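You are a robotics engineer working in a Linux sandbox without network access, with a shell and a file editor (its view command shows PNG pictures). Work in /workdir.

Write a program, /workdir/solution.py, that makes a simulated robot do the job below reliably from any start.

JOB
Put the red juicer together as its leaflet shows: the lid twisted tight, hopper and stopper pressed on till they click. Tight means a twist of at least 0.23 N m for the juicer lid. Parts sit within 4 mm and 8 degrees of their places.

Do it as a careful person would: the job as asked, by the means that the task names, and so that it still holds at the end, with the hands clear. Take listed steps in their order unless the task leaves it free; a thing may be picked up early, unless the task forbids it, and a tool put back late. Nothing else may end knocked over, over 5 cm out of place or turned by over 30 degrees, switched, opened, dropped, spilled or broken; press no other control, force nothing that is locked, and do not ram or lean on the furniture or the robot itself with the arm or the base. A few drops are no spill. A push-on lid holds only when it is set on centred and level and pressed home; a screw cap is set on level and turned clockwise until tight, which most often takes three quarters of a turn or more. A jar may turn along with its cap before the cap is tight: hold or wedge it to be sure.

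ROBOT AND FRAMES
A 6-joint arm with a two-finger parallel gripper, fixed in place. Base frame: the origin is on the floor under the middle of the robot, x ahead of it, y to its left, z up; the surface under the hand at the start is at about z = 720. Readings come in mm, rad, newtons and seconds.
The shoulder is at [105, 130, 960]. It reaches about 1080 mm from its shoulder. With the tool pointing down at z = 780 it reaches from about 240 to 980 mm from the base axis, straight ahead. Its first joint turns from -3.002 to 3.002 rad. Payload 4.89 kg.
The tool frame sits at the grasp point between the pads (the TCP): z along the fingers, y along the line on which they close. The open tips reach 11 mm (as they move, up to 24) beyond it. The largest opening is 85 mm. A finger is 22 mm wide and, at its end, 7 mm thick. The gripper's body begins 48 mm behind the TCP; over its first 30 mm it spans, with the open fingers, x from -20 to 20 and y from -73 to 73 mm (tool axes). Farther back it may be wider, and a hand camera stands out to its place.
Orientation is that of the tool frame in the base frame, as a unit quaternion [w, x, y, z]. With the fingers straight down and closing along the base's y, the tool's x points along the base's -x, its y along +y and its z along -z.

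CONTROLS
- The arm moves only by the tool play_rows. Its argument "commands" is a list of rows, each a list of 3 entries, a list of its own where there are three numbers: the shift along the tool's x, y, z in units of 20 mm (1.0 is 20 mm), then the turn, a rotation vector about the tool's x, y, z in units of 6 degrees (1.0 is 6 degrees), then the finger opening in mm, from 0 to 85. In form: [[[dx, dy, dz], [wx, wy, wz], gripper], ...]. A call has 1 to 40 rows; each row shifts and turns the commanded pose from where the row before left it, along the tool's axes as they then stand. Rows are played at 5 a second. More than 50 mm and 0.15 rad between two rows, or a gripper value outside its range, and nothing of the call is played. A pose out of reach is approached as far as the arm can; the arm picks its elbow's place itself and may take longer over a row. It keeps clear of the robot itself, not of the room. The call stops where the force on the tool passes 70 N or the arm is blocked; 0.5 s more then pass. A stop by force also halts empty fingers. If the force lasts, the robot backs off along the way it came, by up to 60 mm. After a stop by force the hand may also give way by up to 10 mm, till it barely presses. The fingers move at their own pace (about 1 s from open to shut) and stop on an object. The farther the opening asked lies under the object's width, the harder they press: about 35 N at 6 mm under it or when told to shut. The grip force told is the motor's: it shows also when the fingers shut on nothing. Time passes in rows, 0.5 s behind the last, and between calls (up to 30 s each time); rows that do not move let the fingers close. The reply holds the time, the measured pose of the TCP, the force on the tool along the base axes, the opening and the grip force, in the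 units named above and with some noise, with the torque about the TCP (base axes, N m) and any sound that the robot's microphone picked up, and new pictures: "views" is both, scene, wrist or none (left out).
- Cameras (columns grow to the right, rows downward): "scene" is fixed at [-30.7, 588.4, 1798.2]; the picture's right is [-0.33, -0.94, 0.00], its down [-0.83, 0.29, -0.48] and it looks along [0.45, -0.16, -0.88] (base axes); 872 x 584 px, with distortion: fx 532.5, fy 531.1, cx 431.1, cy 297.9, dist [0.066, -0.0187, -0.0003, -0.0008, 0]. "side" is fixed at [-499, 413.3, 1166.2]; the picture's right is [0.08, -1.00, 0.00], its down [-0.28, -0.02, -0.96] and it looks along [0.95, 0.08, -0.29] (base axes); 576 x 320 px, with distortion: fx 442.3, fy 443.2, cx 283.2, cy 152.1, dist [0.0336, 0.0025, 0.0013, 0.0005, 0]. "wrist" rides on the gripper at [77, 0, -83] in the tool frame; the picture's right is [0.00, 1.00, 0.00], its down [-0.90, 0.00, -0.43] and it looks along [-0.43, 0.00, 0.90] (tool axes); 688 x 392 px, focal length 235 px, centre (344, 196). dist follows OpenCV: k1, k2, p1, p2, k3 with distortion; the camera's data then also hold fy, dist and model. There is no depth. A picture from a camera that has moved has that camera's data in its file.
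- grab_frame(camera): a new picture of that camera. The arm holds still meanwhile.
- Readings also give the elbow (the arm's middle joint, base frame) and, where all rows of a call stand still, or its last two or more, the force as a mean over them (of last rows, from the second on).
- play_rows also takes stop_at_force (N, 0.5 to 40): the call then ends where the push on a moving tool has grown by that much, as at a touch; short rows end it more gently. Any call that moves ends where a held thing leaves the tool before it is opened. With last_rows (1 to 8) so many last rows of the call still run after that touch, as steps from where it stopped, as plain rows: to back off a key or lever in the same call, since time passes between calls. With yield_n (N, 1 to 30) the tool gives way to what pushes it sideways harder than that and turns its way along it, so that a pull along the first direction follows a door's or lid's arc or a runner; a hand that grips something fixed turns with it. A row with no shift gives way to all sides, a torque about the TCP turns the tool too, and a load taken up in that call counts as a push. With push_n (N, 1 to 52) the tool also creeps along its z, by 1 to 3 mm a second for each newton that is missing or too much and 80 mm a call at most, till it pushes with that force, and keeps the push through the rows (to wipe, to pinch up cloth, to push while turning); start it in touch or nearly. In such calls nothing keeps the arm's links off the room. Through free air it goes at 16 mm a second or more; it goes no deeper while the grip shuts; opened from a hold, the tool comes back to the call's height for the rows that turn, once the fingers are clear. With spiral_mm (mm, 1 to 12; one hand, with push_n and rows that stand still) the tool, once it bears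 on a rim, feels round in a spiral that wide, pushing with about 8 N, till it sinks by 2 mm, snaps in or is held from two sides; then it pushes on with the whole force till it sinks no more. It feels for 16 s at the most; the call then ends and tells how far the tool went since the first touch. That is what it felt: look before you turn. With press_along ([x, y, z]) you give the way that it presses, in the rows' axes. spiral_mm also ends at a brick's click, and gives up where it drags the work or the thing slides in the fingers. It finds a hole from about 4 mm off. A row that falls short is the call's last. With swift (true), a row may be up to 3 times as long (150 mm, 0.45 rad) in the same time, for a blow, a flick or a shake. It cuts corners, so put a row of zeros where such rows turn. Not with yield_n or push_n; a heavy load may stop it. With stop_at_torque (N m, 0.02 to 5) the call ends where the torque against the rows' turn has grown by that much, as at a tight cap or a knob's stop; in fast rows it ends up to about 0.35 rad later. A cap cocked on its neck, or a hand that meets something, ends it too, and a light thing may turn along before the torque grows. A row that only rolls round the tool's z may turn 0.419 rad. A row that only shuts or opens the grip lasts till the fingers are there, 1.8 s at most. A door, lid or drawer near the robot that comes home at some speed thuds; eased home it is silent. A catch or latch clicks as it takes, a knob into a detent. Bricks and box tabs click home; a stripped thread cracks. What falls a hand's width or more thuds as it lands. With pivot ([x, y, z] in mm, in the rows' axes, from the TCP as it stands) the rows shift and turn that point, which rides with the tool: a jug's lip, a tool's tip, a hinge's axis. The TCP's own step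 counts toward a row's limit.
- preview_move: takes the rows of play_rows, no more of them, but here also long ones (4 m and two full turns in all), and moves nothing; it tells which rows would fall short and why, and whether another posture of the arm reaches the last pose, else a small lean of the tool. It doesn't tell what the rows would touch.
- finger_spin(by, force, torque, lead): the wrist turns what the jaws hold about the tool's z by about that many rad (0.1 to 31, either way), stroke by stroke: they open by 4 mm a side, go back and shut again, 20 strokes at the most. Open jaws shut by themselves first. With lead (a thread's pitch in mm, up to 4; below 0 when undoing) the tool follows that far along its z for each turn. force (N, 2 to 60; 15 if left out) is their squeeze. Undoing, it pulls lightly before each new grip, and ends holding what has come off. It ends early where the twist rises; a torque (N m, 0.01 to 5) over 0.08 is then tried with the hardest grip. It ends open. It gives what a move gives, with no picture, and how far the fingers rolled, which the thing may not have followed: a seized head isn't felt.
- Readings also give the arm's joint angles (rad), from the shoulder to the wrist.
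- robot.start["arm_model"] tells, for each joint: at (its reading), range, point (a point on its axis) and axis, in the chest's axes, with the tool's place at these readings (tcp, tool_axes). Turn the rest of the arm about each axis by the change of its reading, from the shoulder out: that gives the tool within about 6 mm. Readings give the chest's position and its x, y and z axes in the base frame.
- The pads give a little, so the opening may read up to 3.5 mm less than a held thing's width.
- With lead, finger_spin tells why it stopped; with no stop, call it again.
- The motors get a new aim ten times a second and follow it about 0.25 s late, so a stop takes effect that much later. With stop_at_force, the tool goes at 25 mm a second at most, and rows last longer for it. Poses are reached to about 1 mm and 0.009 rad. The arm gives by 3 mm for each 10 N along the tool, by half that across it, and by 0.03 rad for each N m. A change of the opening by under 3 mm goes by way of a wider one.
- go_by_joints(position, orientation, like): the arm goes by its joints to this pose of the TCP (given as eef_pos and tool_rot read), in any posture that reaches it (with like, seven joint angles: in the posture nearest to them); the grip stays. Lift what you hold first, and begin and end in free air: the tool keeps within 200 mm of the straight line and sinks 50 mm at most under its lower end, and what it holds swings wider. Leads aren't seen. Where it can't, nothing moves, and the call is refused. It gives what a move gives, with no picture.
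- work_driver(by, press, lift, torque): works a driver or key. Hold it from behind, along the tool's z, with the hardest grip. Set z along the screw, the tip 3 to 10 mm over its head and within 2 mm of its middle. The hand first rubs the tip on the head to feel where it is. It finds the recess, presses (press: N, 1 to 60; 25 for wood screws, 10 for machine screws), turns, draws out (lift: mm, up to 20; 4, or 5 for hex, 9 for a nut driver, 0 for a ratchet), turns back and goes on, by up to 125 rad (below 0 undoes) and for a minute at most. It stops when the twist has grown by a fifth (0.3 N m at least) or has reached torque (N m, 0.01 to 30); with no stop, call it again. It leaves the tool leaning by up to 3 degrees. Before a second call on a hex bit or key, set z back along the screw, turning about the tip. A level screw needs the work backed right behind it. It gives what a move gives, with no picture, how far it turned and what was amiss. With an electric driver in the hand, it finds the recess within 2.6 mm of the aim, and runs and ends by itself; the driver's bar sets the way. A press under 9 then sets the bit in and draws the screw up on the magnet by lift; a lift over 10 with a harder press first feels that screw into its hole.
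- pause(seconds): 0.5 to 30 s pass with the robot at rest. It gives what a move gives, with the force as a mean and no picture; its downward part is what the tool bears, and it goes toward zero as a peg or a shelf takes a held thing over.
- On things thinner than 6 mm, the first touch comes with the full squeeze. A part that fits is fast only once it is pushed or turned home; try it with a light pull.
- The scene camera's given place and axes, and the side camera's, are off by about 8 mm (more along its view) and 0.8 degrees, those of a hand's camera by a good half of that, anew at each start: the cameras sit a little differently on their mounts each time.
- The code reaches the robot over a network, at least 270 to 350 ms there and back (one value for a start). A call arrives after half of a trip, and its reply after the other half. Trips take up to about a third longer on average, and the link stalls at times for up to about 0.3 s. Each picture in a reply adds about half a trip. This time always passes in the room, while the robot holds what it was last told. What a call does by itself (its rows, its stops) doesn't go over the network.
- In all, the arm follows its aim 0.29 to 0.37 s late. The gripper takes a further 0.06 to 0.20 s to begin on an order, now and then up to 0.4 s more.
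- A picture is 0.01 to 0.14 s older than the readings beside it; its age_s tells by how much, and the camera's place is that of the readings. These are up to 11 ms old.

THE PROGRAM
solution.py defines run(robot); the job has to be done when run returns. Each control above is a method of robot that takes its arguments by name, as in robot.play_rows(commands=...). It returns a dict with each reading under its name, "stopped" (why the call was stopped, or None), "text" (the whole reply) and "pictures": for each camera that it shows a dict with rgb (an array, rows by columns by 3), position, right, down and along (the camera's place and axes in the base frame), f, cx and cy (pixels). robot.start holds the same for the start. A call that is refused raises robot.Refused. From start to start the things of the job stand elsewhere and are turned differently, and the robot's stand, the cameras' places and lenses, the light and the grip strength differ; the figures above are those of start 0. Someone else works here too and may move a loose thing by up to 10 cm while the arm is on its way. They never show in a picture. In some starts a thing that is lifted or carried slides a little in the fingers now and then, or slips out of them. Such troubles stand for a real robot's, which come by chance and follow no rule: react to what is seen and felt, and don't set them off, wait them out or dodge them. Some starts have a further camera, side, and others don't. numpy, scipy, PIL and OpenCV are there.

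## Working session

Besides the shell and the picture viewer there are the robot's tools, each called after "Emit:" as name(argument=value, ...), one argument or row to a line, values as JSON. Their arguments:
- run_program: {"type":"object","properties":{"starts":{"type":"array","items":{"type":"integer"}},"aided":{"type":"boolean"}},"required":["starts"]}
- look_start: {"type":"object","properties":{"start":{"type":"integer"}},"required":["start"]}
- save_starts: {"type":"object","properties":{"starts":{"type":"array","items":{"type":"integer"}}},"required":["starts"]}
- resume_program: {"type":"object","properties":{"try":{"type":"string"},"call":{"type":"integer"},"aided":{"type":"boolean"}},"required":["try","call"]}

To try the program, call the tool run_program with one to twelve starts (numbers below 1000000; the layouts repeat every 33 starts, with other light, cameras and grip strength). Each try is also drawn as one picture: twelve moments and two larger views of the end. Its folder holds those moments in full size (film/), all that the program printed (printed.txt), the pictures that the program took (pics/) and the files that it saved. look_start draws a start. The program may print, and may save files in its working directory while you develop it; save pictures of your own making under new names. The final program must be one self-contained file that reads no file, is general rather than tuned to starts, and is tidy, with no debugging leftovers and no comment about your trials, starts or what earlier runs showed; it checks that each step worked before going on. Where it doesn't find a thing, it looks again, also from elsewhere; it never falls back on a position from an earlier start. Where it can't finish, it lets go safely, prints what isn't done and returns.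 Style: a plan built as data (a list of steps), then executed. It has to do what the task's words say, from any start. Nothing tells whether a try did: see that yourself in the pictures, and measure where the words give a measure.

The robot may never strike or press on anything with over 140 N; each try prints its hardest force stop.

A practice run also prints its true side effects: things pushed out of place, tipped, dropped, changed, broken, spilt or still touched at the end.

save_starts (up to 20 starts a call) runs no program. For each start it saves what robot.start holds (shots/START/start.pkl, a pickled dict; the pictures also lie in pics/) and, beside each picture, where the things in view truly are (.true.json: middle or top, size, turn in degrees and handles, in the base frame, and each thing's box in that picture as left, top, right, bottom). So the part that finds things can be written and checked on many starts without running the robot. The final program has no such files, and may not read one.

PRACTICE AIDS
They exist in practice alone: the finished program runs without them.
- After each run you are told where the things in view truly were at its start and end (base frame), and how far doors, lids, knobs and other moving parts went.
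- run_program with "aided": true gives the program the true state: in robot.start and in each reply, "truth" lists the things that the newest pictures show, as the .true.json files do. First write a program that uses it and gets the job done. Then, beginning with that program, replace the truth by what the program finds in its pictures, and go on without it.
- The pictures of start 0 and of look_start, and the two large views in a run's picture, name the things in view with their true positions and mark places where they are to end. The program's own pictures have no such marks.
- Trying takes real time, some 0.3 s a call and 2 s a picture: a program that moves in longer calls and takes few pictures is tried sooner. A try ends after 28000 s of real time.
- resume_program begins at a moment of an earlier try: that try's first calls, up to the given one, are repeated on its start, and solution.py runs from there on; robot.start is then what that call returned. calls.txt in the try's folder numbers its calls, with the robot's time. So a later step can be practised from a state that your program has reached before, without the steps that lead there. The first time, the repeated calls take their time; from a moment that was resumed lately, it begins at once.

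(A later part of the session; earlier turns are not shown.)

```bash
cd /workdir; cat src/h_job.py
```

```text
# ---------------------------------------------------------------- handling parts

class Hand:
    """Picks parts up, carries them and sets them down."""

    def __init__(self, eyes, chooser):
        self.eyes, self.chooser = eyes, chooser
        self.pilot, self.arm, self.room = eyes.pilot, eyes.arm, eyes.room
        self.name = self.grip = self.held = None   # what is held, how, and its pose in the tool frame
        self.origin = None                         # where it was picked up
        self.usual = 0.0                           # how well it has matched in the fingers
        self.failed = []                           # tool poses at which a grip has failed

    def pick(self, name, grip, on_part, views):
        arm, planned = self.arm, self.room.places[name] @ on_part
        arm.opening = grip.opening
        view = self.pilot.travel(planned @ shift(z=-APPROACH), look=True)
        self.eyes.measure(name, [*views, view], start=2, twins=False)
        self.expect(name, view)
        target = self.room.places[name] @ on_part
        if length(spread_out(np.array([target - planned]), hand_skin(grip.opening))).max() > 30:
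            raise Trouble(f"the {name} does not lie as it seemed to")
        if arm.follow([arm.toward(target @ shift(z=-9))], stop_at_force=6):
            arm.follow([arm.toward(target)], look=True, stop_at_force=6)
        self.expect(name, arm.view or arm.look())
        if length(arm.tool[:3, 3] - target[:3, 3]) > 4:
            self.failed.append(target)
            raise Trouble(f"the fingers met something on their way to the {name}")
        arm.set_fingers(grip.width - 8, 4)
        if abs(arm.width - grip.width) > 3.2:
            self.failed.append(target)
            arm.set_fingers(grip.opening, 3)
            raise Trouble(f"the fingers missed the {name}")
        self.name, self.grip, self.origin = name, grip, self.room.places.pop(name)
        self.held = inverse(arm.tool) @ self.origin
        self.usual, arm.opening = 0.0, 0.0
        arm.follow([shift(z=10) @ arm.aim, shift(z=35) @ arm.aim], look=True)
        self.remeasure()

    def expect(self, name, view):
        """Check that a part is still at its place, unless other things hide that."""
        shape, others = SHAPES[name], self.room.others(name)
        place = self.room.places[name]
        hidden = len(view.edges(shape, place, others)) < 0.25 * len(view.edges(shape, place, ()))
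        if not hidden and fit(shape, place, [view], others, 2, (0.3,) * 6)[1] < 0.22:
            raise Trouble(f"the {name} is no longer where it was")

    def holds(self):
        return self.name is not None and self.arm.width > max(self.grip.width - 5, 1.5)

    def remeasure(self):
        """Measure how the part sits in the fingers, where it may have slid."""
        if not self.holds():
            raise Trouble(f"the {self.name} has slipped out")
        shape, tool, views = SHAPES[self.name], self.arm.tool, [self.arm.view]
        others = [(other, place) for other, place in self.eyes.known() if length(place[:2, 3] - tool[:2, 3]) < 200]
        rock = 0.4 if self.grip.width > 15 else 2.0  # pads on both sides of a part keep it parallel
        frame, score = fit(shape, tool @ self.held, views, others, 3, (3, 1, 3, rock, 3, 2), tool[:3, :3])
        if score < max(0.85 * self.usual, 0.4):
            pads = tool @ shift(z=tip_reach(self.arm.width) - 8)
            for sunk in (0, 6, 12):
                for swung in (-24, -12, 0, 12, 24):
                    guess = shift(z=-sunk) @ pads @ turn("y", swung) @ inverse(pads) @ tool @ self.held
                    slid, slid_score = fit(shape, guess, views, others, 6, (6, 2, 6, 2 * rock, 8, 3), tool[:3, :3])
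                    if slid_score > score + 0.03:
                        frame, score = slid, slid_score
        self.usual = max(self.usual, score)
        self.held = inverse(tool) @ frame
        self.pilot.load = carry(self.held, shape.skin)

    def height(self, seat):
        return (self.arm.tool @ self.held)[2, 3] - seat.frame[2, 3]

    def over(self, seat, height):
        return shift(z=height) @ seat.frame @ inverse(self.held)

    def bring(self, seat):
        """Carry the part over its seat; gives the seat as it suits the way the part is then held."""
        for _ in range(4):
            before = self.held
            suited = self.chooser.turned(self.name, self.grip, inverse(self.held), seat)[1]
            if suited is None:
                break
            self.pilot.travel(self.over(suited, seat.entry + 16), look=True)
            self.remeasure()
            if length(carry(before, SHAPES[self.name].skin) - self.pilot.load).max() < 4:
                return suited
            seat = replace(seat, frame=suited.frame)
        raise Trouble(f"the {self.name} sits badly in the fingers")

    def lower(self, seat):
        """Set the part into its seat by touch; where it bears on a rim, feel round for the way in."""
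        arm, enough = self.arm, 3.5 + 1.2 * seat.drop
        for attempt, allowed in enumerate((1.0, 1.4, 5.0)):
            arm.settle(self.over(seat, seat.entry + 3), self.held[:3, 3])
            end = seat.drop - (4 if seat.drop < 3 else 1)
            free = arm.follow([arm.toward(self.over(seat, end))], look=True, stop_at_force=5)
            self.remeasure()
            if self.height(seat) > enough and not free:
                if attempt or not seat.keyed:
                    arm.push(-UP, 10, spiral_mm=4)
                if seat.keyed:
                    self.find_key(seat, enough)
                arm.look()
                self.remeasure()
            on_rim = seat.drop and not free and self.height(seat) > seat.entry - 2.5
            caught = on_rim and length((arm.tool @ self.held - seat.frame)[:2, 3]) > allowed
            if self.height(seat) < enough and not caught:
                if free and seat.drop:
                    arm.settle(self.over(seat, end), self.held[:3, 3], within=1.0)
                return
            arm.follow([shift(z=seat.entry + 8 - self.height(seat)) @ arm.aim], look=True)
            self.remeasure()
        raise Trouble(f"the {self.name} does not go into its place")

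    def find_key(self, seat, enough):
        """Turn the part bit by bit under a light push, till it sinks over the flats of the shaft."""
        arm, first, stops = self.arm, self.height(seat), 0
        ends = np.array([about(arm.tool @ self.held, degrees) @ inverse(self.held) for degrees in (70, -70)])
        way = 1 - 2 * self.chooser.costs(ends, hand_skin(self.grip.width), self.name, 0).argmin()
        for _ in range(12):
            if self.height(seat) < enough or stops > 3 or not self.holds():
                break
            sinking = self.height(seat) < first - 3
            degrees = way * (3 if sinking else 7)
            arm.push(-UP, 9, [about(arm.aim @ self.held, degrees * min(share, 1)) @ inverse(self.held)
                              for share in np.arange(1, 8) / 3], stop_at_torque=0.2)
            if arm.stopped or sinking:  # it has caught the flats already
                way, stops = -way, stops + 1

    def lay_down(self):
        """Lower the part, however it is held, till it touches, and let it go."""
        arm = self.arm
        arm.follow([shift(z=self.room.board - arm.aim[2, 3]) @ arm.aim], stop_at_force=4)
        self.let_go()

    def let_go(self):
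        self.room.places[self.name] = self.arm.tool @ self.held
        self.arm.set_fingers(self.grip.release, 3)
        self.forget()
        self.withdraw()

    def forget(self):
        self.name, self.pilot.load = None, np.zeros((0, 3))

    def withdraw(self):
        """Draw the empty fingers back till they can open wide."""
        arm, hand = self.arm, hand_skin(85)
        poses = [arm.aim @ shift(z=-distance) for distance in range(15, 100, 15)]
        poses = [tool for tool in poses if self.pilot.kinematics.margin(tool) > -5] or poses[:1]
        gaps = self.room.clearance(spread_out(np.array(poses), hand), enough=10).min(axis=1)
        arm.follow([poses[np.argmax(gaps + 0.01 * (np.arange(len(poses)) > 1))]], stop_at_force=12)
        arm.opening = 85.0


# ---------------------------------------------------------------- the job

TWIST = 0.35  # N m; the lid has to take 0.23


@dataclass
class Step:
    part: str
    onto: str
    at: tuple          # where the part's foot ends, in the frame of what takes it
    entry: float       # how far above that the two first meet
    drop: float = 0.0  # how far above that the fingers let go at the least
    finish: str = ""   # "key", "twist", "press", or "tap" should it hang askew
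    spread: int = 0    # the opening of the fingers that press or tap


PLAN = [
    Step("pulp cup", "base", (-POCKET, 0, 10), entry=4),
    Step("juice jug", "base", (POCKET, 0, 10), entry=4),
    Step("froth sieve", "juice jug", (0, 0, 76), entry=13),
    Step("bowl", "base", (0, 0, 135), entry=40),
    Step("hub seal", "bowl", (0, 0, 5), entry=11, drop=8, finish="tap", spread=26),
    Step("wiper frame", "bowl", (0, 0, 4.5), entry=64, drop=18),
    Step("strainer", "bowl", (0, 0, 5), entry=63),
    Step("auger", "bowl", (0, 0, 16), entry=64, finish="key"),
    Step("lid", "bowl", (0, 0, 57), entry=12, finish="twist"),
    Step("hopper", "lid", (0, 0, 71.5), entry=14, finish="press", spread=85),
    Step("pusher", "hopper", (0, 0, -31), entry=50),
    Step("stopper", "bowl", (SPOUT_HOLE, 0, 10.5), entry=8, finish="press"),
]
AFTER_POP = [step for step in PLAN if step.part in ("hopper", "pusher", "stopper")]  # they rely on a snap fit
LAST_LOOK = [step for step in PLAN if step.part in ("pulp cup", "froth sieve")]  # they lie loose under the work


class Fitter:
    """Carries out the steps of the plan."""

    def __init__(self, robot):
        self.arm, self.room = Arm(robot), Room()
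        self.pilot = Pilot(self.arm, self.room)
        self.eyes, self.chooser = Eyes(self.pilot), Chooser(self.room, self.arm.kinematics)
        self.hand = Hand(self.eyes, self.chooser)
        self.left, self.shut_in = list(PLAN), []

    def seat(self, step):
        onto = levelled(SHAPES[step.onto], self.room.places[step.onto])
        return Seat(onto @ shift(*step.at), step.entry, step.drop, SHAPES[step.part].repeats, step.finish == "key")

    def take_stock(self):
        """Find the parts, and note those that the growing juicer would shut in."""
        for survey in 2 * SURVEYS:
            if any(step.part not in self.room.places for step in PLAN):
                self.eyes.survey([name for name in SHAPES if name not in self.room.places], *survey)
        now = dict(self.room.places)
        base = now["base"][:2, 3]
        behind = [name for name, place in now.items() if place[:2, 3] @ unit(base) > length(base) - 100]
        for step in PLAN:
            seat = self.seat(step)
            if step.part in behind and not self.chooser.choose(step.part, seat):
                self.shut_in.append(step.part)
            self.room.places[step.part] = seat.frame
        self.room.places = now

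    def clear_ahead(self):
        """Bring those parts forward, as soon as they can be gripped."""
        for name in list(self.shut_in):
            if name not in self.room.places or self.way_aside(name):
                self.set_aside(name, self.eyes.locate(name))

    def spare_seats(self, name):
        """Free places on the board before the juicer, with the part upright or else on its side."""
        shape, base = SHAPES[name], self.room.bench
        spots = np.array([carry(base, (along, -195 + shape.radius + behind, 0))
                          for along in range(-400, 401, 20) for behind in (5, 25, 45, 65)])
        gaps = self.room.clearance(spots + 12 * UP, skip=(name,), floor=-np.inf, enough=shape.radius + 80)
        worth = gaps - 0.1 * np.abs(length(spots[:, :2]) - 620)
        chosen = []
        for index in np.argsort(-worth):
            if gaps[index] > shape.radius + 15 and all(length(spots[index] - spot) > 90 for spot in chosen):
                chosen.append(spots[index])
        for rest in sorted(shape.rests()[:-1], key=lambda rest: angle(rest[:3, 2], UP)):
            for spot in chosen[:3]:
                yield Seat(shift(*spot) @ shift(*-carry(rest, shape.middle)[:2]) @ rest, entry=4)

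    def way_aside(self, name):
        """A grip and a free place that suit each other; None if there are none."""
        choices = (self.chooser.choose(name, seat, self.hand.failed, usual)
                   for usual in (True, False) for seat in self.spare_seats(name))
        return next(filter(None, choices), None)

    def set_aside(self, name, views):
        """Stand a part where it can be gripped better, or else a loose part that is in the way of that."""
        if choice := self.way_aside(name):
            return self.move(name, choice, views, choice[2])
        places = self.room.places
        for other in [step.part for step in self.left if step.part != name and step.part in places]:
            if length(places[other][:2, 3] - places[name][:2, 3]) < 220:
                place = places.pop(other)
                helps = self.way_aside(name)
                places[other] = place
                if helps and self.way_aside(other):
                    return self.set_aside(other, self.eyes.locate(other))
        raise Trouble(f"the {name} can't be gripped where it lies")

    def move(self, name, choice, views, seat):
        grip, on_part, suited = choice
        self.hand.pick(name, grip, on_part, views)
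        self.hand.lower(self.hand.bring(replace(seat, frame=suited.frame)))
        self.hand.let_go()
        self.shut_in = [other for other in self.shut_in if other != name]

    def sits(self, step):
        """Whether the part, as last measured, lies in its seat."""
        shape, seat = SHAPES[step.part], self.seat(step)
        error = inverse(seat.frame) @ self.room.places[step.part]
        off = carry(error, shape.middle) - shape.middle
        turned = (heading(error[:3, 0]) + shape.repeats / 2) % shape.repeats - shape.repeats / 2 if shape.repeats else 0
        if step.finish == "press" and self.arm.clicked:
            return length(off) < 7
        return length(off) < 3.6 and angle(error[:3, 2], UP) < 3.2 and abs(turned) < 6

    def near(self, step, beside, lean):
        """Whether the part is on or over its seat, to within so many mm and degrees."""
        place = self.room.places[step.part]
        return length((place - self.seat(step).frame)[:2, 3]) < beside and angle(place[:3, 2], UP) < lean

    def look(self, step):
        """Find the part. If it seems to lie just beside its seat, measure anew what takes it."""
        views = self.eyes.locate(step.part)
        if self.near(step, 12, 12) and not self.sits(step):
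            self.eyes.follow_up(step.onto, views)
        return views

    def carry_out(self, step):
        name = step.part
        self.clear_ahead()
        views = self.look(step)
        if step.finish == "tap" and self.near(step, 5, 35) and not self.sits(step):
            views = self.press(step, (8,))
        if not self.sits(step):
            if name == "stopper":
                self.aim_at_spout()
            for left in (3, 2, 1, 0):
                if choice := self.chooser.choose(name, self.seat(step), self.hand.failed):
                    break
                if not left:
                    raise Trouble(f"no grip on the {name} suits its place")
                self.set_aside(name, views)
                views = self.eyes.locate(name)
            self.arm.clicked = False
            self.move(name, choice, views, self.seat(step))
            self.room.places[name] = self.nearest_seat(step)
            self.look(step)
        if step.finish == "press" and not self.arm.clicked and self.near(step, 4, 8):
            self.press(step, (12, 20, 30))
        if not self.sits(step):
            raise Trouble(f"the {name} does not sit in its place")
        if step.finish == "twist":
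            self.twist(step)

    def nearest_seat(self, step):
        """The seat's pose, turned as the part was when it was let go."""
        frame = self.seat(step).frame
        return about(frame, heading(self.room.places[step.part][:3, 0]) - heading(frame[:3, 0]))

    def aim_at_spout(self):
        """Measure anew how the bowl is turned, which the lid's twist may have changed."""
        shape, bowl = SHAPES["bowl"], self.room.places["bowl"]
        hole = carry(bowl, (SPOUT_HOLE, 0, 18))
        views = [self.pilot.look_at(hole, 150, -bowl[:3, :3] @ (0.5, side, 1)) for side in (-0.3, 0.3)]
        spout = replace(shape, edges=shape.edges[shape.edges[:, 0] > 66], flanks=())
        frame, score = fit(spout, bowl, views, self.room.others("bowl"), 5, (2, 2, 1, 0.02, 0.02, 2))
        if score > 0.25:
            self.room.places["bowl"] = frame

    def twist(self, step):
        arm, lid = self.arm, self.room.places[step.part]
        arm.opening = 64.0
        tool = arm.kinematics.tool(carry(lid, (0, 0, 58 + tip_reach(46))), -UP, -60)
        self.pilot.travel(tool @ shift(z=-APPROACH))
        arm.follow([arm.toward(tool @ shift(z=-5))], stop_at_force=6)
        arm.settle(tool, (0, 0, 0), within=0.7)
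        tight = any(arm.twist(TWIST) for _ in range(3)) and arm.twist(TWIST)
        self.hand.withdraw()
        self.look(step)
        if not (tight and self.sits(step)):
            raise Trouble(f"the {step.part} is not tight")

    def press(self, step, forces):
        """Press on a part from above, on its higher side and ever harder, till it clicks; gives new views of it."""
        arm, place = self.arm, self.room.places[step.part]
        arm.opening = step.spread
        top = carry(place, (0, 0, SHAPES[step.part].height))
        tools = np.array([shift(*top) @ turn("z", yaw) @ turn("y", 180 + lean) @ shift(z=-tip_reach(step.spread))
                          for lean in ([0] if step.spread else [12, 24, 36]) for yaw in range(0, 360, 15)])
        costs = self.chooser.costs(shift(z=2) @ tools, hand_skin(step.spread), step.part, 25)
        costs += 60 * np.abs(tools[:, :2, 0] @ place[:2, 2])
        if np.isinf(costs.min()):
            raise Trouble(f"the {step.part} can't be reached for pressing")
        self.pilot.travel(shift(z=25) @ tools[costs.argmin()])
        arm.follow([arm.toward(shift(z=-4) @ tools[costs.argmin()])], stop_at_force=4)
        for force in forces:
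            if not arm.clicked:
                arm.push(-UP, force)
        arm.follow([shift(z=30) @ arm.aim])
        self.hand.withdraw()
        return self.look(step)

    def put_back(self, upright):
        """Take the held part to a free place or else back, and stand it up if that is asked and can be done."""
        hand = self.hand
        self.arm.follow([shift(z=10) @ self.arm.aim], look=True)
        hand.remeasure()
        seats = [*self.spare_seats(hand.name), Seat(hand.origin, entry=4, repeats=360)]
        for seat in seats if upright else ():
            if self.chooser.turned(hand.name, hand.grip, inverse(hand.held), seat)[1]:
                hand.lower(hand.bring(seat))
                return hand.let_go()
        over = self.arm.kinematics.tool(seats[0].frame[:3, 3] + (SHAPES[hand.name].reach + 40) * UP, -UP, 0)
        self.pilot.travel(over @ shift(*-self.pilot.load.mean(axis=0)))
        hand.lay_down()

    def recover(self, first):
        """Get the hand empty and clear after a mishap."""
        hand = self.hand
        self.room.doubt()
        if self.arm.popped:
            self.arm.popped = self.arm.clicked = False
            self.left[:0] = [step for step in AFTER_POP if step not in self.left]
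        if hand.holds():
            self.put_back(upright=first)
        elif hand.name:
            name, below = hand.name, (self.arm.tool @ hand.held)[:3, 3] * (1, 1, 0) + self.room.board * UP
            hand.forget()
            hand.withdraw()
            self.eyes.locate(name, below)
        else:
            hand.withdraw()

    def persist(self, action, tries=7):
        """Do something, and after a mishap tidy up and do it again."""
        for left in range(tries - 1, -1, -1):
            try:
                return action()
            except Trouble as trouble:
                print(trouble)
                for attempt in range(3):
                    try:
                        self.recover(first=not attempt)
                        break
                    except Trouble as further:
                        print(further)
                if not left or self.hand.name:
                    raise

    def retire(self):
        """Set down what is still held, and take the hand up and away from the juicer."""
        if self.hand.holds():
            self.hand.lay_down()
        self.pilot.travel(self.arm.kinematics.tool(np.array([450, 0, self.room.board + 380]), -UP, 0))


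def run(robot):
    fitter = Fitter(robot)
    left = fitter.left
    try:
        fitter.persist(fitter.eyes.find_base, tries=2)
        fitter.persist(fitter.take_stock, tries=2)
        for steps in (PLAN, LAST_LOOK):
            left[:] = steps
            while left:
                fitter.arm.clicked = False
                fitter.persist(lambda: fitter.carry_out(left[0]))
                left.pop(0)
    except Trouble as trouble:
        print(f"Giving up: {trouble}.")
    try:
        fitter.retire()
    except Trouble as trouble:
        print(f"The hand is not clear: {trouble}.")
    print("Not done: " + ", ".join(step.part for step in left) if left else "The juicer is put together.")
```

```bash
cd /workdir; cat src/c_find.py src/e_room.py
```

```text
# ---------------------------------------------------------------- finding things

COLOURS = {  # ranges of hue (degrees), saturation and brightness
    "red": ((-14, 16), (0.45, 2), (0.1, 2)),
    "orange": ((17, 58), (0.6, 2), (0.3, 2)),
    "amber": ((22, 52), (0.57, 2), (0.25, 2)),
    "dark": ((-999, 999), (-1, 0.7), (-1, 0.36)),
    "grey": ((-999, 999), (-1, 0.4), (-1, 0.85)),
    "clear": ((-999, 999), (-1, 0.45), (0.27, 2)),
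    "white": ((-999, 999), (-1, 0.33), (0.3, 2)),
    "print": ((-999, 999), (-1, 0.33), (0.6, 2)),
}


def has_colour(rgb, colour, pale=0.0):
    """How well each pixel fits a colour, from 0 to 1; it may be less saturated by `pale`."""
    hsv = cv2.cvtColor(rgb.astype(np.float32) / 255, cv2.COLOR_RGB2HSV)
    hsv[..., 0] = (hsv[..., 0] + 180) % 360 - 180
    hsv[..., 1] *= 1 + 10 * np.maximum(hsv[..., 2] - 0.92, 0)  # bright light bleaches
    low, high = np.array(COLOURS[colour], np.float32).T
    low[1] -= pale
    return np.clip(0.5 + np.minimum(hsv - low, high - hsv) / np.float32([8, 0.14, 0.12]), 0, 1).min(axis=-1)


def colour_share(shape, frame, paint, views, others=()):
    """The share of a shape's painted points that show their colour; those seen at a slant count less."""
    (colour, points), found, expected = paint, 0.05, 0.1
    for view in views:
        shown = view.visible(shape, frame, points, others)[:, :3]
        if len(shown):
            toward = unit(carry(inverse(frame), view.camera[:3, 3]) - shown)
            weights = 0.05 + np.clip(shape.distance(shown + 6 * toward) / 6, 0, 1) ** 2
            found += has_colour(sample(view.rgb, view.project(carry(frame, shown))[None]), colour, 0.05)[0] @ weights
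            expected += weights.sum()
    return found / expected


def likeness(shape, frame, views, others=()):
    """How well the pictures show a shape at a pose, by edges and colour: over 0.4 or so if it is there."""
    return agreement(shape, frame, views, others) * min(1.0, 0.3 + 1.2 * colour_share(shape, frame, shape.paint,
                                                                                      views, others))


class Sweep:
    """What the pictures show on level planes over a patch of the table, for shapes up to `rise` above it."""

    CELL, LAYER = 2.0, 8.0
    DEPTH, BORDER = 19, 60  # how many layers and cells a shape may reach

    def __init__(self, views, middle, half, rise=0.0):
        self.views, self.colours = views, {}
        self.corner = middle @ shift(-half[0], -half[1])
        self.size = (int(rise / self.LAYER) + 1, *(int(2 * side / self.CELL) for side in half[::-1]))
        pictures = [cv2.GaussianBlur(view.rgb, (3, 3), 0.6) for view in views]
        self.edges = self.volume(pictures, self.doubled, 2)

    @staticmethod
    def doubled(picture, view):
        """The direction of a picture's edges as a doubled angle, whatever their contrast."""
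        xx, xy, yy = cv2.split(edge_tensor(picture, view.grain, shadows=4))
        return np.array([xx - yy, 2 * xy]) / (cv2.dilate(xx + yy, np.ones((5, 5))) + 1.5)

    def volume(self, images, feature, count):
        """A feature of the views' images on all planes, as a mean over the views that show each cell."""
        lifts, height, width = self.size
        volume = np.zeros((count, lifts + self.DEPTH, height + 2 * self.BORDER, width + 2 * self.BORDER), np.float32)
        for index in range(volume.shape[1]):
            plane = self.corner @ shift(z=index * self.LAYER) @ np.diag([self.CELL, self.CELL, 0, 1])[:, [0, 1, 3]]
            sums, weights = np.zeros((count, height, width), np.float32), np.float32(0.3)
            for view, image in zip(self.views, images):
                shown = view.laid_flat(view.free, plane, (width, height))
                if shown.any():
                    sums += shown * feature(view.laid_flat(image, plane, (width, height)), view)
                    weights = weights + shown
            for part, inner in zip(sums / weights, volume[:, index, self.BORDER:-self.BORDER, self.BORDER:]):
                inner[:, :width] = cv2.GaussianBlur(part, (0, 0), 1.2)
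        return volume

    def colour(self, name):
        if name not in self.colours:
            images = [has_colour(view.rgb, name) for view in self.views]
            self.colours = {name: self.volume(images, lambda image, view: image, 1)[0]}
        return self.colours[name]

    def gather(self, volume, points, weights):
        """For each cell, the weighted sum of a volume at points round it."""
        steps = np.rint(points[:, ::-1] / (self.LAYER, self.CELL, self.CELL)).astype(int)
        steps = np.clip(steps + (0, self.BORDER, self.BORDER), 0, np.subtract(volume.shape, self.size))
        steps, index = np.unique(steps, axis=0, return_inverse=True)
        total = np.zeros(self.size, np.float32)
        for step, weight in zip(steps, np.bincount(index.ravel(), weights).astype(np.float32)):
            if abs(weight) > 0.1:
                total += weight * volume[tuple(map(slice, step, step + self.size))]
        return total

    def template(self, shape, rest, samples):
        """Samples of a resting shape, with the share of views from above that show each."""
        back = inverse(rest)
        eyes = [(170 * np.cos(t), 170 * np.sin(t), 380) for t in np.arange(6) * np.pi / 3]
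        weights = np.mean([~shape.hides(samples[:, :3], carry(back, eye), True) for eye in eyes], axis=0)
        return carry(rest, samples[:, :3]), samples[:, 3:] @ rest[:3, :3].T, weights

    def guesses(self, shape, rest):
        """The poses at which a shape that rests in this way fits, the best first."""
        rest = shift(*-carry(rest, shape.middle)[:2]) @ rest
        points, along, weights = self.template(shape, rest, shape.outline(carry(inverse(rest), (1, 1, 900))))
        weights = weights * (np.abs(along[:, 2]) < 0.6)
        painted, _, shown = self.template(shape, rest, shape.paint[1])
        upright = abs(rest[2, 2]) > 0.99
        yaws = np.arange(0, (shape.repeats or 1) if upright else 360, 12 if upright else 18)
        maps = np.zeros((len(yaws), *self.size), np.float32)
        for yaw, scores in zip(yaws, maps):
            doubled = 2 * (np.arctan2(along[:, 1], along[:, 0]) + np.radians(yaw + 90))
            edges = sum(self.gather(volume, carry(turn("z", yaw), points), weights * part)
                        for volume, part in zip(self.edges, (np.cos(doubled), np.sin(doubled))))
            colour = self.gather(self.colour(shape.paint[0]), carry(turn("z", yaw), painted), shown)
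            scores[:] = edges / weights.sum() * (0.15 + (colour + 0.01) / (shown.sum() + 0.02))
        tops = maximum_filter(maps, (len(yaws) if upright else 5, 3, 15, 15), mode=["wrap"] + 3 * ["nearest"])
        peaks = (maps == tops) & (maps > 0)
        for index, lift, row, column in np.argwhere(peaks)[np.argsort(-maps[peaks])][:300]:
            place = shift(column * self.CELL, row * self.CELL, lift * self.LAYER)
            yield self.corner @ place @ turn("z", yaws[index]) @ rest


def apart(shape, frame, others):
    """Whether a shape would lie neither within one of the others, nor round it, nor through it."""
    middle, skin = carry(frame, shape.middle), carry(frame, shape.skin)
    return all(length((middle - carry(place, other.middle))[:2]) > 0.6 * max(shape.radius, min(other.radius, 64))
               and np.mean(other.distance(carry(inverse(place), skin)) < 0) < 0.07 for other, place in others
               if length(middle - carry(place, other.middle)) < shape.reach + other.reach)


def lodged(shape, frame, others):
    """Whether a shape would rest on the others or in them, neither floating nor sunk into their walls."""
    skin = carry(frame, shape.skin[::2])
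    gaps = np.min([0 * skin[:, 0] + 99, *(other.distance(carry(inverse(place), skin)) for other, place in others)], 0)
    return gaps.min() < 8 and np.mean(gaps < -6) < 0.05


def best_views(views, shape, frame, count=4):
    """The views that show most of a shape, from nearest."""
    points = carry(frame, shape.edges[::3, :3])
    worth = [view.shows(points).mean() ** 2 / length(view.camera[:3, 3] - frame[:3, 3]) for view in views]
    return [views[index] for index in np.argsort(worth)[::-1][:count] if worth[index] > 0]


def search(shape, sweep, possible, others=(), count=3, rests=None, start=7.0):
    """The `possible` pose that suits a shape best, with its likeness. Guesses may be off by `start` mm."""
    found = [(None, 0.0)]

    def guesses():
        for rest in rests or shape.rests():
            ranked = (guess for guess in sweep.guesses(shape, rest) if possible(shape, guess, others))
            yield from ((guess, start) for guess in islice(ranked, count if abs(rest[2, 2]) > 0.99 else 2 * count))
        dice = np.random.default_rng(0)
        for frame, score in count * found[:5]:  # near misses are shaken up
            if score > 0.12:
                jolt = pose(shape.middle + dice.normal(0, 0.15 * shape.reach, 3), spin(dice.normal(0, 0.2, 3)))
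                yield frame @ jolt @ shift(*-shape.middle), max(start, 0.25 * shape.reach)

    for guess, error in guesses():
        views = best_views(sweep.views, shape, guess)
        near = [(other, place) for other, place in others if length(place[:2, 3] - guess[:2, 3]) < 300]
        if views:
            pixels = error * views[0].focal / length(views[0].camera[:3, 3] - guess[:3, 3])
            frame = fit(shape, guess, views, near, pixels, slack=(9, 9, 6, 12, 12, 15))[0]
            if possible(shape, frame, near):
                found.append((frame, likeness(shape, frame, views, near) * (1.0 if frame[2, 2] > 0.95 else 0.88)))
                found.sort(key=lambda entry: -entry[1])
        if found[0][1] > 0.5:
            break
    return found[0]


# ---------------------------------------------------------------- what stands where

class Room:
    """The table, the things on it, and the leaflet and wall behind the juicer."""

    def __init__(self):
        self.board = 720.0 + BOARD
        self.bench = None   # a pose under the juicer, with x along the board and y toward the wall
        self.places = {}
        self.lost = None    # a part that is being looked for
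        self.tried = {}     # for a lying beaker, the direction of the end that was taken for the open one in vain

    def doubt(self):
        """From now on, take the other end of a lying beaker for the open one."""
        self.tried = {name: place[:3, 2] for name, place in self.places.items() if SHAPES[name].baffles(place)}

    def others(self, name, within=330.0):
        """Shapes and poses of the known things that stand near this one."""
        here = self.places[name][:3, 3]
        return [(SHAPES[other], place) for other, place in self.places.items()
                if other != name and length(place[:2, 3] - here[:2]) < within]

    def ground(self, points):
        """The height of the board under each point, or beside it that of the table."""
        along, behind, _ = np.moveaxis(carry(inverse(self.bench), points), -1, 0)
        return self.board - BOARD * ((np.abs(along + 10) > 493) | (np.abs(behind + 35) > 170))

    def backdrop(self, points):
        """The distance of each point from the leaflet and the wall."""
        along, behind, up = np.moveaxis(carry(inverse(self.bench), points), -1, 0)
        return np.minimum(np.max([0.89 * (170 + 0.5 * up - behind), along + 90, up - 275], axis=0), 330 - behind)

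    def round(self, point, but=None):
        """The things that stand round a point, and the height of the highest above the board."""
        things = [(SHAPES[name], place) for name, place in self.places.items()
                  if name != but and length(place[:2, 3] - point[:2]) < SHAPES[name].radius + 90]
        return things, max([0, *(carry(place, shape.skin)[:, 2].max() - self.board for shape, place in things)])

    def clearance(self, points, skip=(), floor=None, enough=40.0):
        """The distance of each point from the nearest obstacle, up to `enough`."""
        gaps = np.minimum(points[..., 2] - (self.board if floor is None else floor), enough)
        if self.bench is not None:
            gaps = np.minimum(gaps, self.backdrop(points))
        if self.lost:  # it may have lodged on top of the juicer
            reach, top = SHAPES[self.lost].reach, self.board + self.round(self.bench[:3, 3], but=self.lost)[1]
            beside = length(points[..., :2] - self.bench[:2, 3]) - 64 - reach
            gaps = np.minimum(gaps, np.maximum(beside, points[..., 2] - top - 1.5 * reach).clip(3))
        for name, place in self.places.items():
            shape = SHAPES[name]
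            if name not in skip:
                near = length(points - carry(place, shape.middle)) < shape.reach + enough
                if near.any():
                    gaps[near] = np.minimum(gaps[near], shape.distance(carry(inverse(place), points[near])))
        return gaps


def spread_out(tools, points):
    """Points of the tool frame as they lie at each of several tool poses."""
    return points @ np.swapaxes(tools[:, :3, :3], 1, 2) + tools[:, None, :3, 3]


class Pilot:
    """Takes the hand, and what it carries, about the room without touching anything."""

    def __init__(self, arm, room):
        self.arm, self.room, self.kinematics = arm, room, arm.kinematics
        self.load = np.zeros((0, 3))

    def body(self):
        """Points on the hand and on what it carries, in the tool frame."""
        return np.vstack([hand_skin(round(self.arm.width) if len(self.load) else self.arm.opening), self.load[::2]])

    def room_for(self, tools, body):
        """The least gap between the room and the hand or wrist at each tool pose."""
        hand = self.room.clearance(spread_out(tools, body)).min(axis=1)
        wrist = self.room.clearance(self.kinematics.balls(tools), enough=100).min(axis=1) - Kinematics.GIRTH
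        return np.minimum(hand, wrist)

    def raised(self, tool, height):
        """The pose lifted to a height, and drawn in as far as the arm needs for that."""
        position, roll = tool[:3, 3].copy(), self.kinematics.roll(tool)
        position[2] = max(position[2], height)
        for _ in range(30):
            lifted = self.kinematics.tool(position, tool[:3, 2], roll)
            if self.kinematics.margin(lifted) > 0 or length(position[:2]) < 600:
                break
            position[:2] -= 10 * unit(position[:2])
        return lifted

    def climb(self, tool, height, aside):
        """The corners of a way up to a height, which first goes `aside` by so many degrees round the arm's foot."""
        corners = [tool]
        if aside:
            corners.append(self.raised(tool, tool[2, 3] + 30))
            corners.append(self.kinematics.swept(aside) @ corners[-1])
        return [*corners, self.raised(corners[-1], height)]

    def trace(self, corners):
        """Poses along a way with these corners; a last leg downward is taken slowly."""
        legs = [(a, b) for a, b in zip(corners, corners[1:]) if not np.allclose(a, b, atol=0.01)]
        poses = [tool for a, b in legs for tool in self.kinematics.between(a, b)]
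        if len(poses) > 1 and poses[-2][2, 3] > poses[-1][2, 3] + 15:
            poses[-1:] = self.kinematics.between(poses[-2], poses[-1], step=14)
        return poses or corners[-1:]

    def spare(self, corners, body):
        """How much more room than it should have a way leaves; minus infinity if it can't be taken."""
        tools = np.array([corners[0], *self.trace(corners)])
        tools = np.concatenate([tools[[0, -1]], tools[1:-1], (tools[1:] + tools[:-1]) / 2])
        gaps, margins = self.room_for(tools, body), self.kinematics.margin(tools)
        if margins.min() < min(margins[0], 0) - 5 or gaps.min() < min(2, gaps[:2].min() - 2):
            return -np.inf
        wanted = np.min([gaps[end] - 2 + 0.3 * length(tools[:, :2, 3] - tools[end, :2, 3]) for end in (0, 1)], axis=0)
        return np.min(gaps - np.minimum(wanted, 26))

    def sagged(self, corners, body):
        """A raised way, let down wherever there is room, so that what slips out doesn't fall far."""
        start, first, last, end = corners
        tools = np.array([first, *self.kinematics.between(first, last, step=30)])
        heights, sinking = tools[:, 2, 3].copy(), np.ones(len(tools), bool)
        while sinking.any():
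            lower = tools[sinking]
            lower[:, 2, 3] = heights[sinking] - 12
            sinking[sinking] = ((lower[:, 2, 3] > min(start[2, 3], end[2, 3])) & (self.room_for(lower, body) > 26)
                                & (self.kinematics.margin(lower) > 0))
            heights[sinking] -= 12
        heights[[0, -1]] = np.maximum(heights[[0, -1]], (start[2, 3], end[2, 3]))
        apart = length(tools[:, None, :2, 3] - tools[None, :, :2, 3])
        heights = np.max(heights - 1.5 * apart, axis=1)
        tools[:, 2, 3] = np.minimum(np.maximum.accumulate(heights), np.maximum.accumulate(heights[::-1])[::-1])
        return [start, *tools, end]

    def route(self, start, end):
        """The lowest clear way between two poses; if all are narrow, one that leads round about."""
        body, best = self.body(), [start, end]
        most = self.spare(best, body)
        for leave, arrive in ((0, 0), (-12, 0), (12, 0), (0, -12), (0, 12)):
            detour = bool(leave or arrive)
            for height in np.arange(min(start[2, 3], end[2, 3]) + 30, self.room.board + 520, 35):
                if most >= -10 * detour:
                    break
                corners = self.climb(start, height, leave) + self.climb(end, height, arrive)[::-1]
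                if (spare := self.spare(corners, body)) > most + 4 * detour:
                    best, most = corners, spare
        if np.isinf(most):
            raise Trouble("there is no clear way for the hand")
        if len(self.load) and len(best) == 4 and self.spare(low := self.sagged(best, body), body) > min(most, 0) - 8:
            best = low
        return self.paced(np.array([start, *self.trace(best)]), body)

    def paced(self, tools, body):
        """A way with shorter steps wherever it is narrow, since a fast arm cuts corners."""
        steps = np.clip(2 * minimum_filter(self.room_for(tools, body), 4), 8, 48)
        return [tool for a, b, step in zip(tools, tools[1:], steps[1:])
                for tool in self.kinematics.between(a, b, step, degrees=step / 5)]

    def travel(self, target, look=False):
        if not self.arm.follow(self.route(self.arm.aim, target), look=look):
            raise Trouble(f"the arm was stopped on its way ({self.arm.stopped})")
        if self.arm.popped:
            raise Trouble("a part has popped off")
        return self.arm.view

    def viewpoint(self, point, distance, wanted=None, unlike=(), above=0.0, shows=None):
        """A pose to see a point from, with the hand at least so far `above` the board.

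        The camera looks along `wanted` if it can, from elsewhere than in the views `unlike`, and
        past whatever might hide the thing that it `shows`.
        """
        outward = unit(np.append(point[:2] - self.kinematics.foot[:2], 0))
        tools = np.array([self.kinematics.tool(point, np.sin(lean) * outward - np.cos(lean) * UP, roll)
                          for lean in np.radians([-20, -10, 0, 12, 24, 36, 48]) for roll in range(-150, 151, 15)])
        cameras = tools @ self.arm.mount
        tools = np.tile(tools, (5, 1, 1, 1))
        for farther, group in zip((0, 35, 70, 120, 190), tools):
            group[:, :3, 3] += point - (distance + farther) * cameras[:, :3, 2] - cameras[:, :3, 3]
        tools[..., 2, 3] = np.maximum(tools[..., 2, 3], self.room.board + above)
        tools = tools[self.kinematics.margin(tools) > 6]
        cameras = tools @ self.arm.mount
        sights = cameras[:, :3, 2]
        costs = 0.06 * np.abs(self.kinematics.roll(tools) - self.kinematics.roll(self.arm.aim))
        costs += 0.15 * angle(tools[:, :3, 2], -UP) + 0.2 * length(cameras[:, :3, 3] - point)
        costs += 0.8 * np.maximum(angle(sights, -UP) - 28, 0) if wanted is None else angle(sights, wanted)
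        for view in unlike:
            costs += 1.5 * np.maximum(38 - angle(sights, point - view.camera[:3, 3]), 0)
        if shows:
            top = carry(self.room.places[shows], SHAPES[shows].edges[:, :3])
            top = top[top[:, 2] >= np.percentile(top[:, 2], 60) - 1]
            top = top[::len(top) // 10 + 1, None]
            rays = top + np.arange(5, 150, 5)[:, None] * unit(cameras[:, None, None, :3, 3] - top)
            blocked = self.room.clearance(rays, skip=(shows,), floor=-np.inf, enough=3).min(axis=-1) < 1.5
            costs += 80 * blocked.mean(axis=1)
        body = self.body()
        for batch in np.array_split(np.argsort(costs), len(costs) // 20 + 1):
            clear = batch[self.room_for(tools[batch], body) > 22]
            if len(clear):
                return tools[clear[0]]
        raise Trouble("a place can't be looked at")

    def look_at(self, point, distance, wanted=None, **options):
        return self.travel(self.viewpoint(np.array(point, float), distance, wanted, **options), look=True)
```

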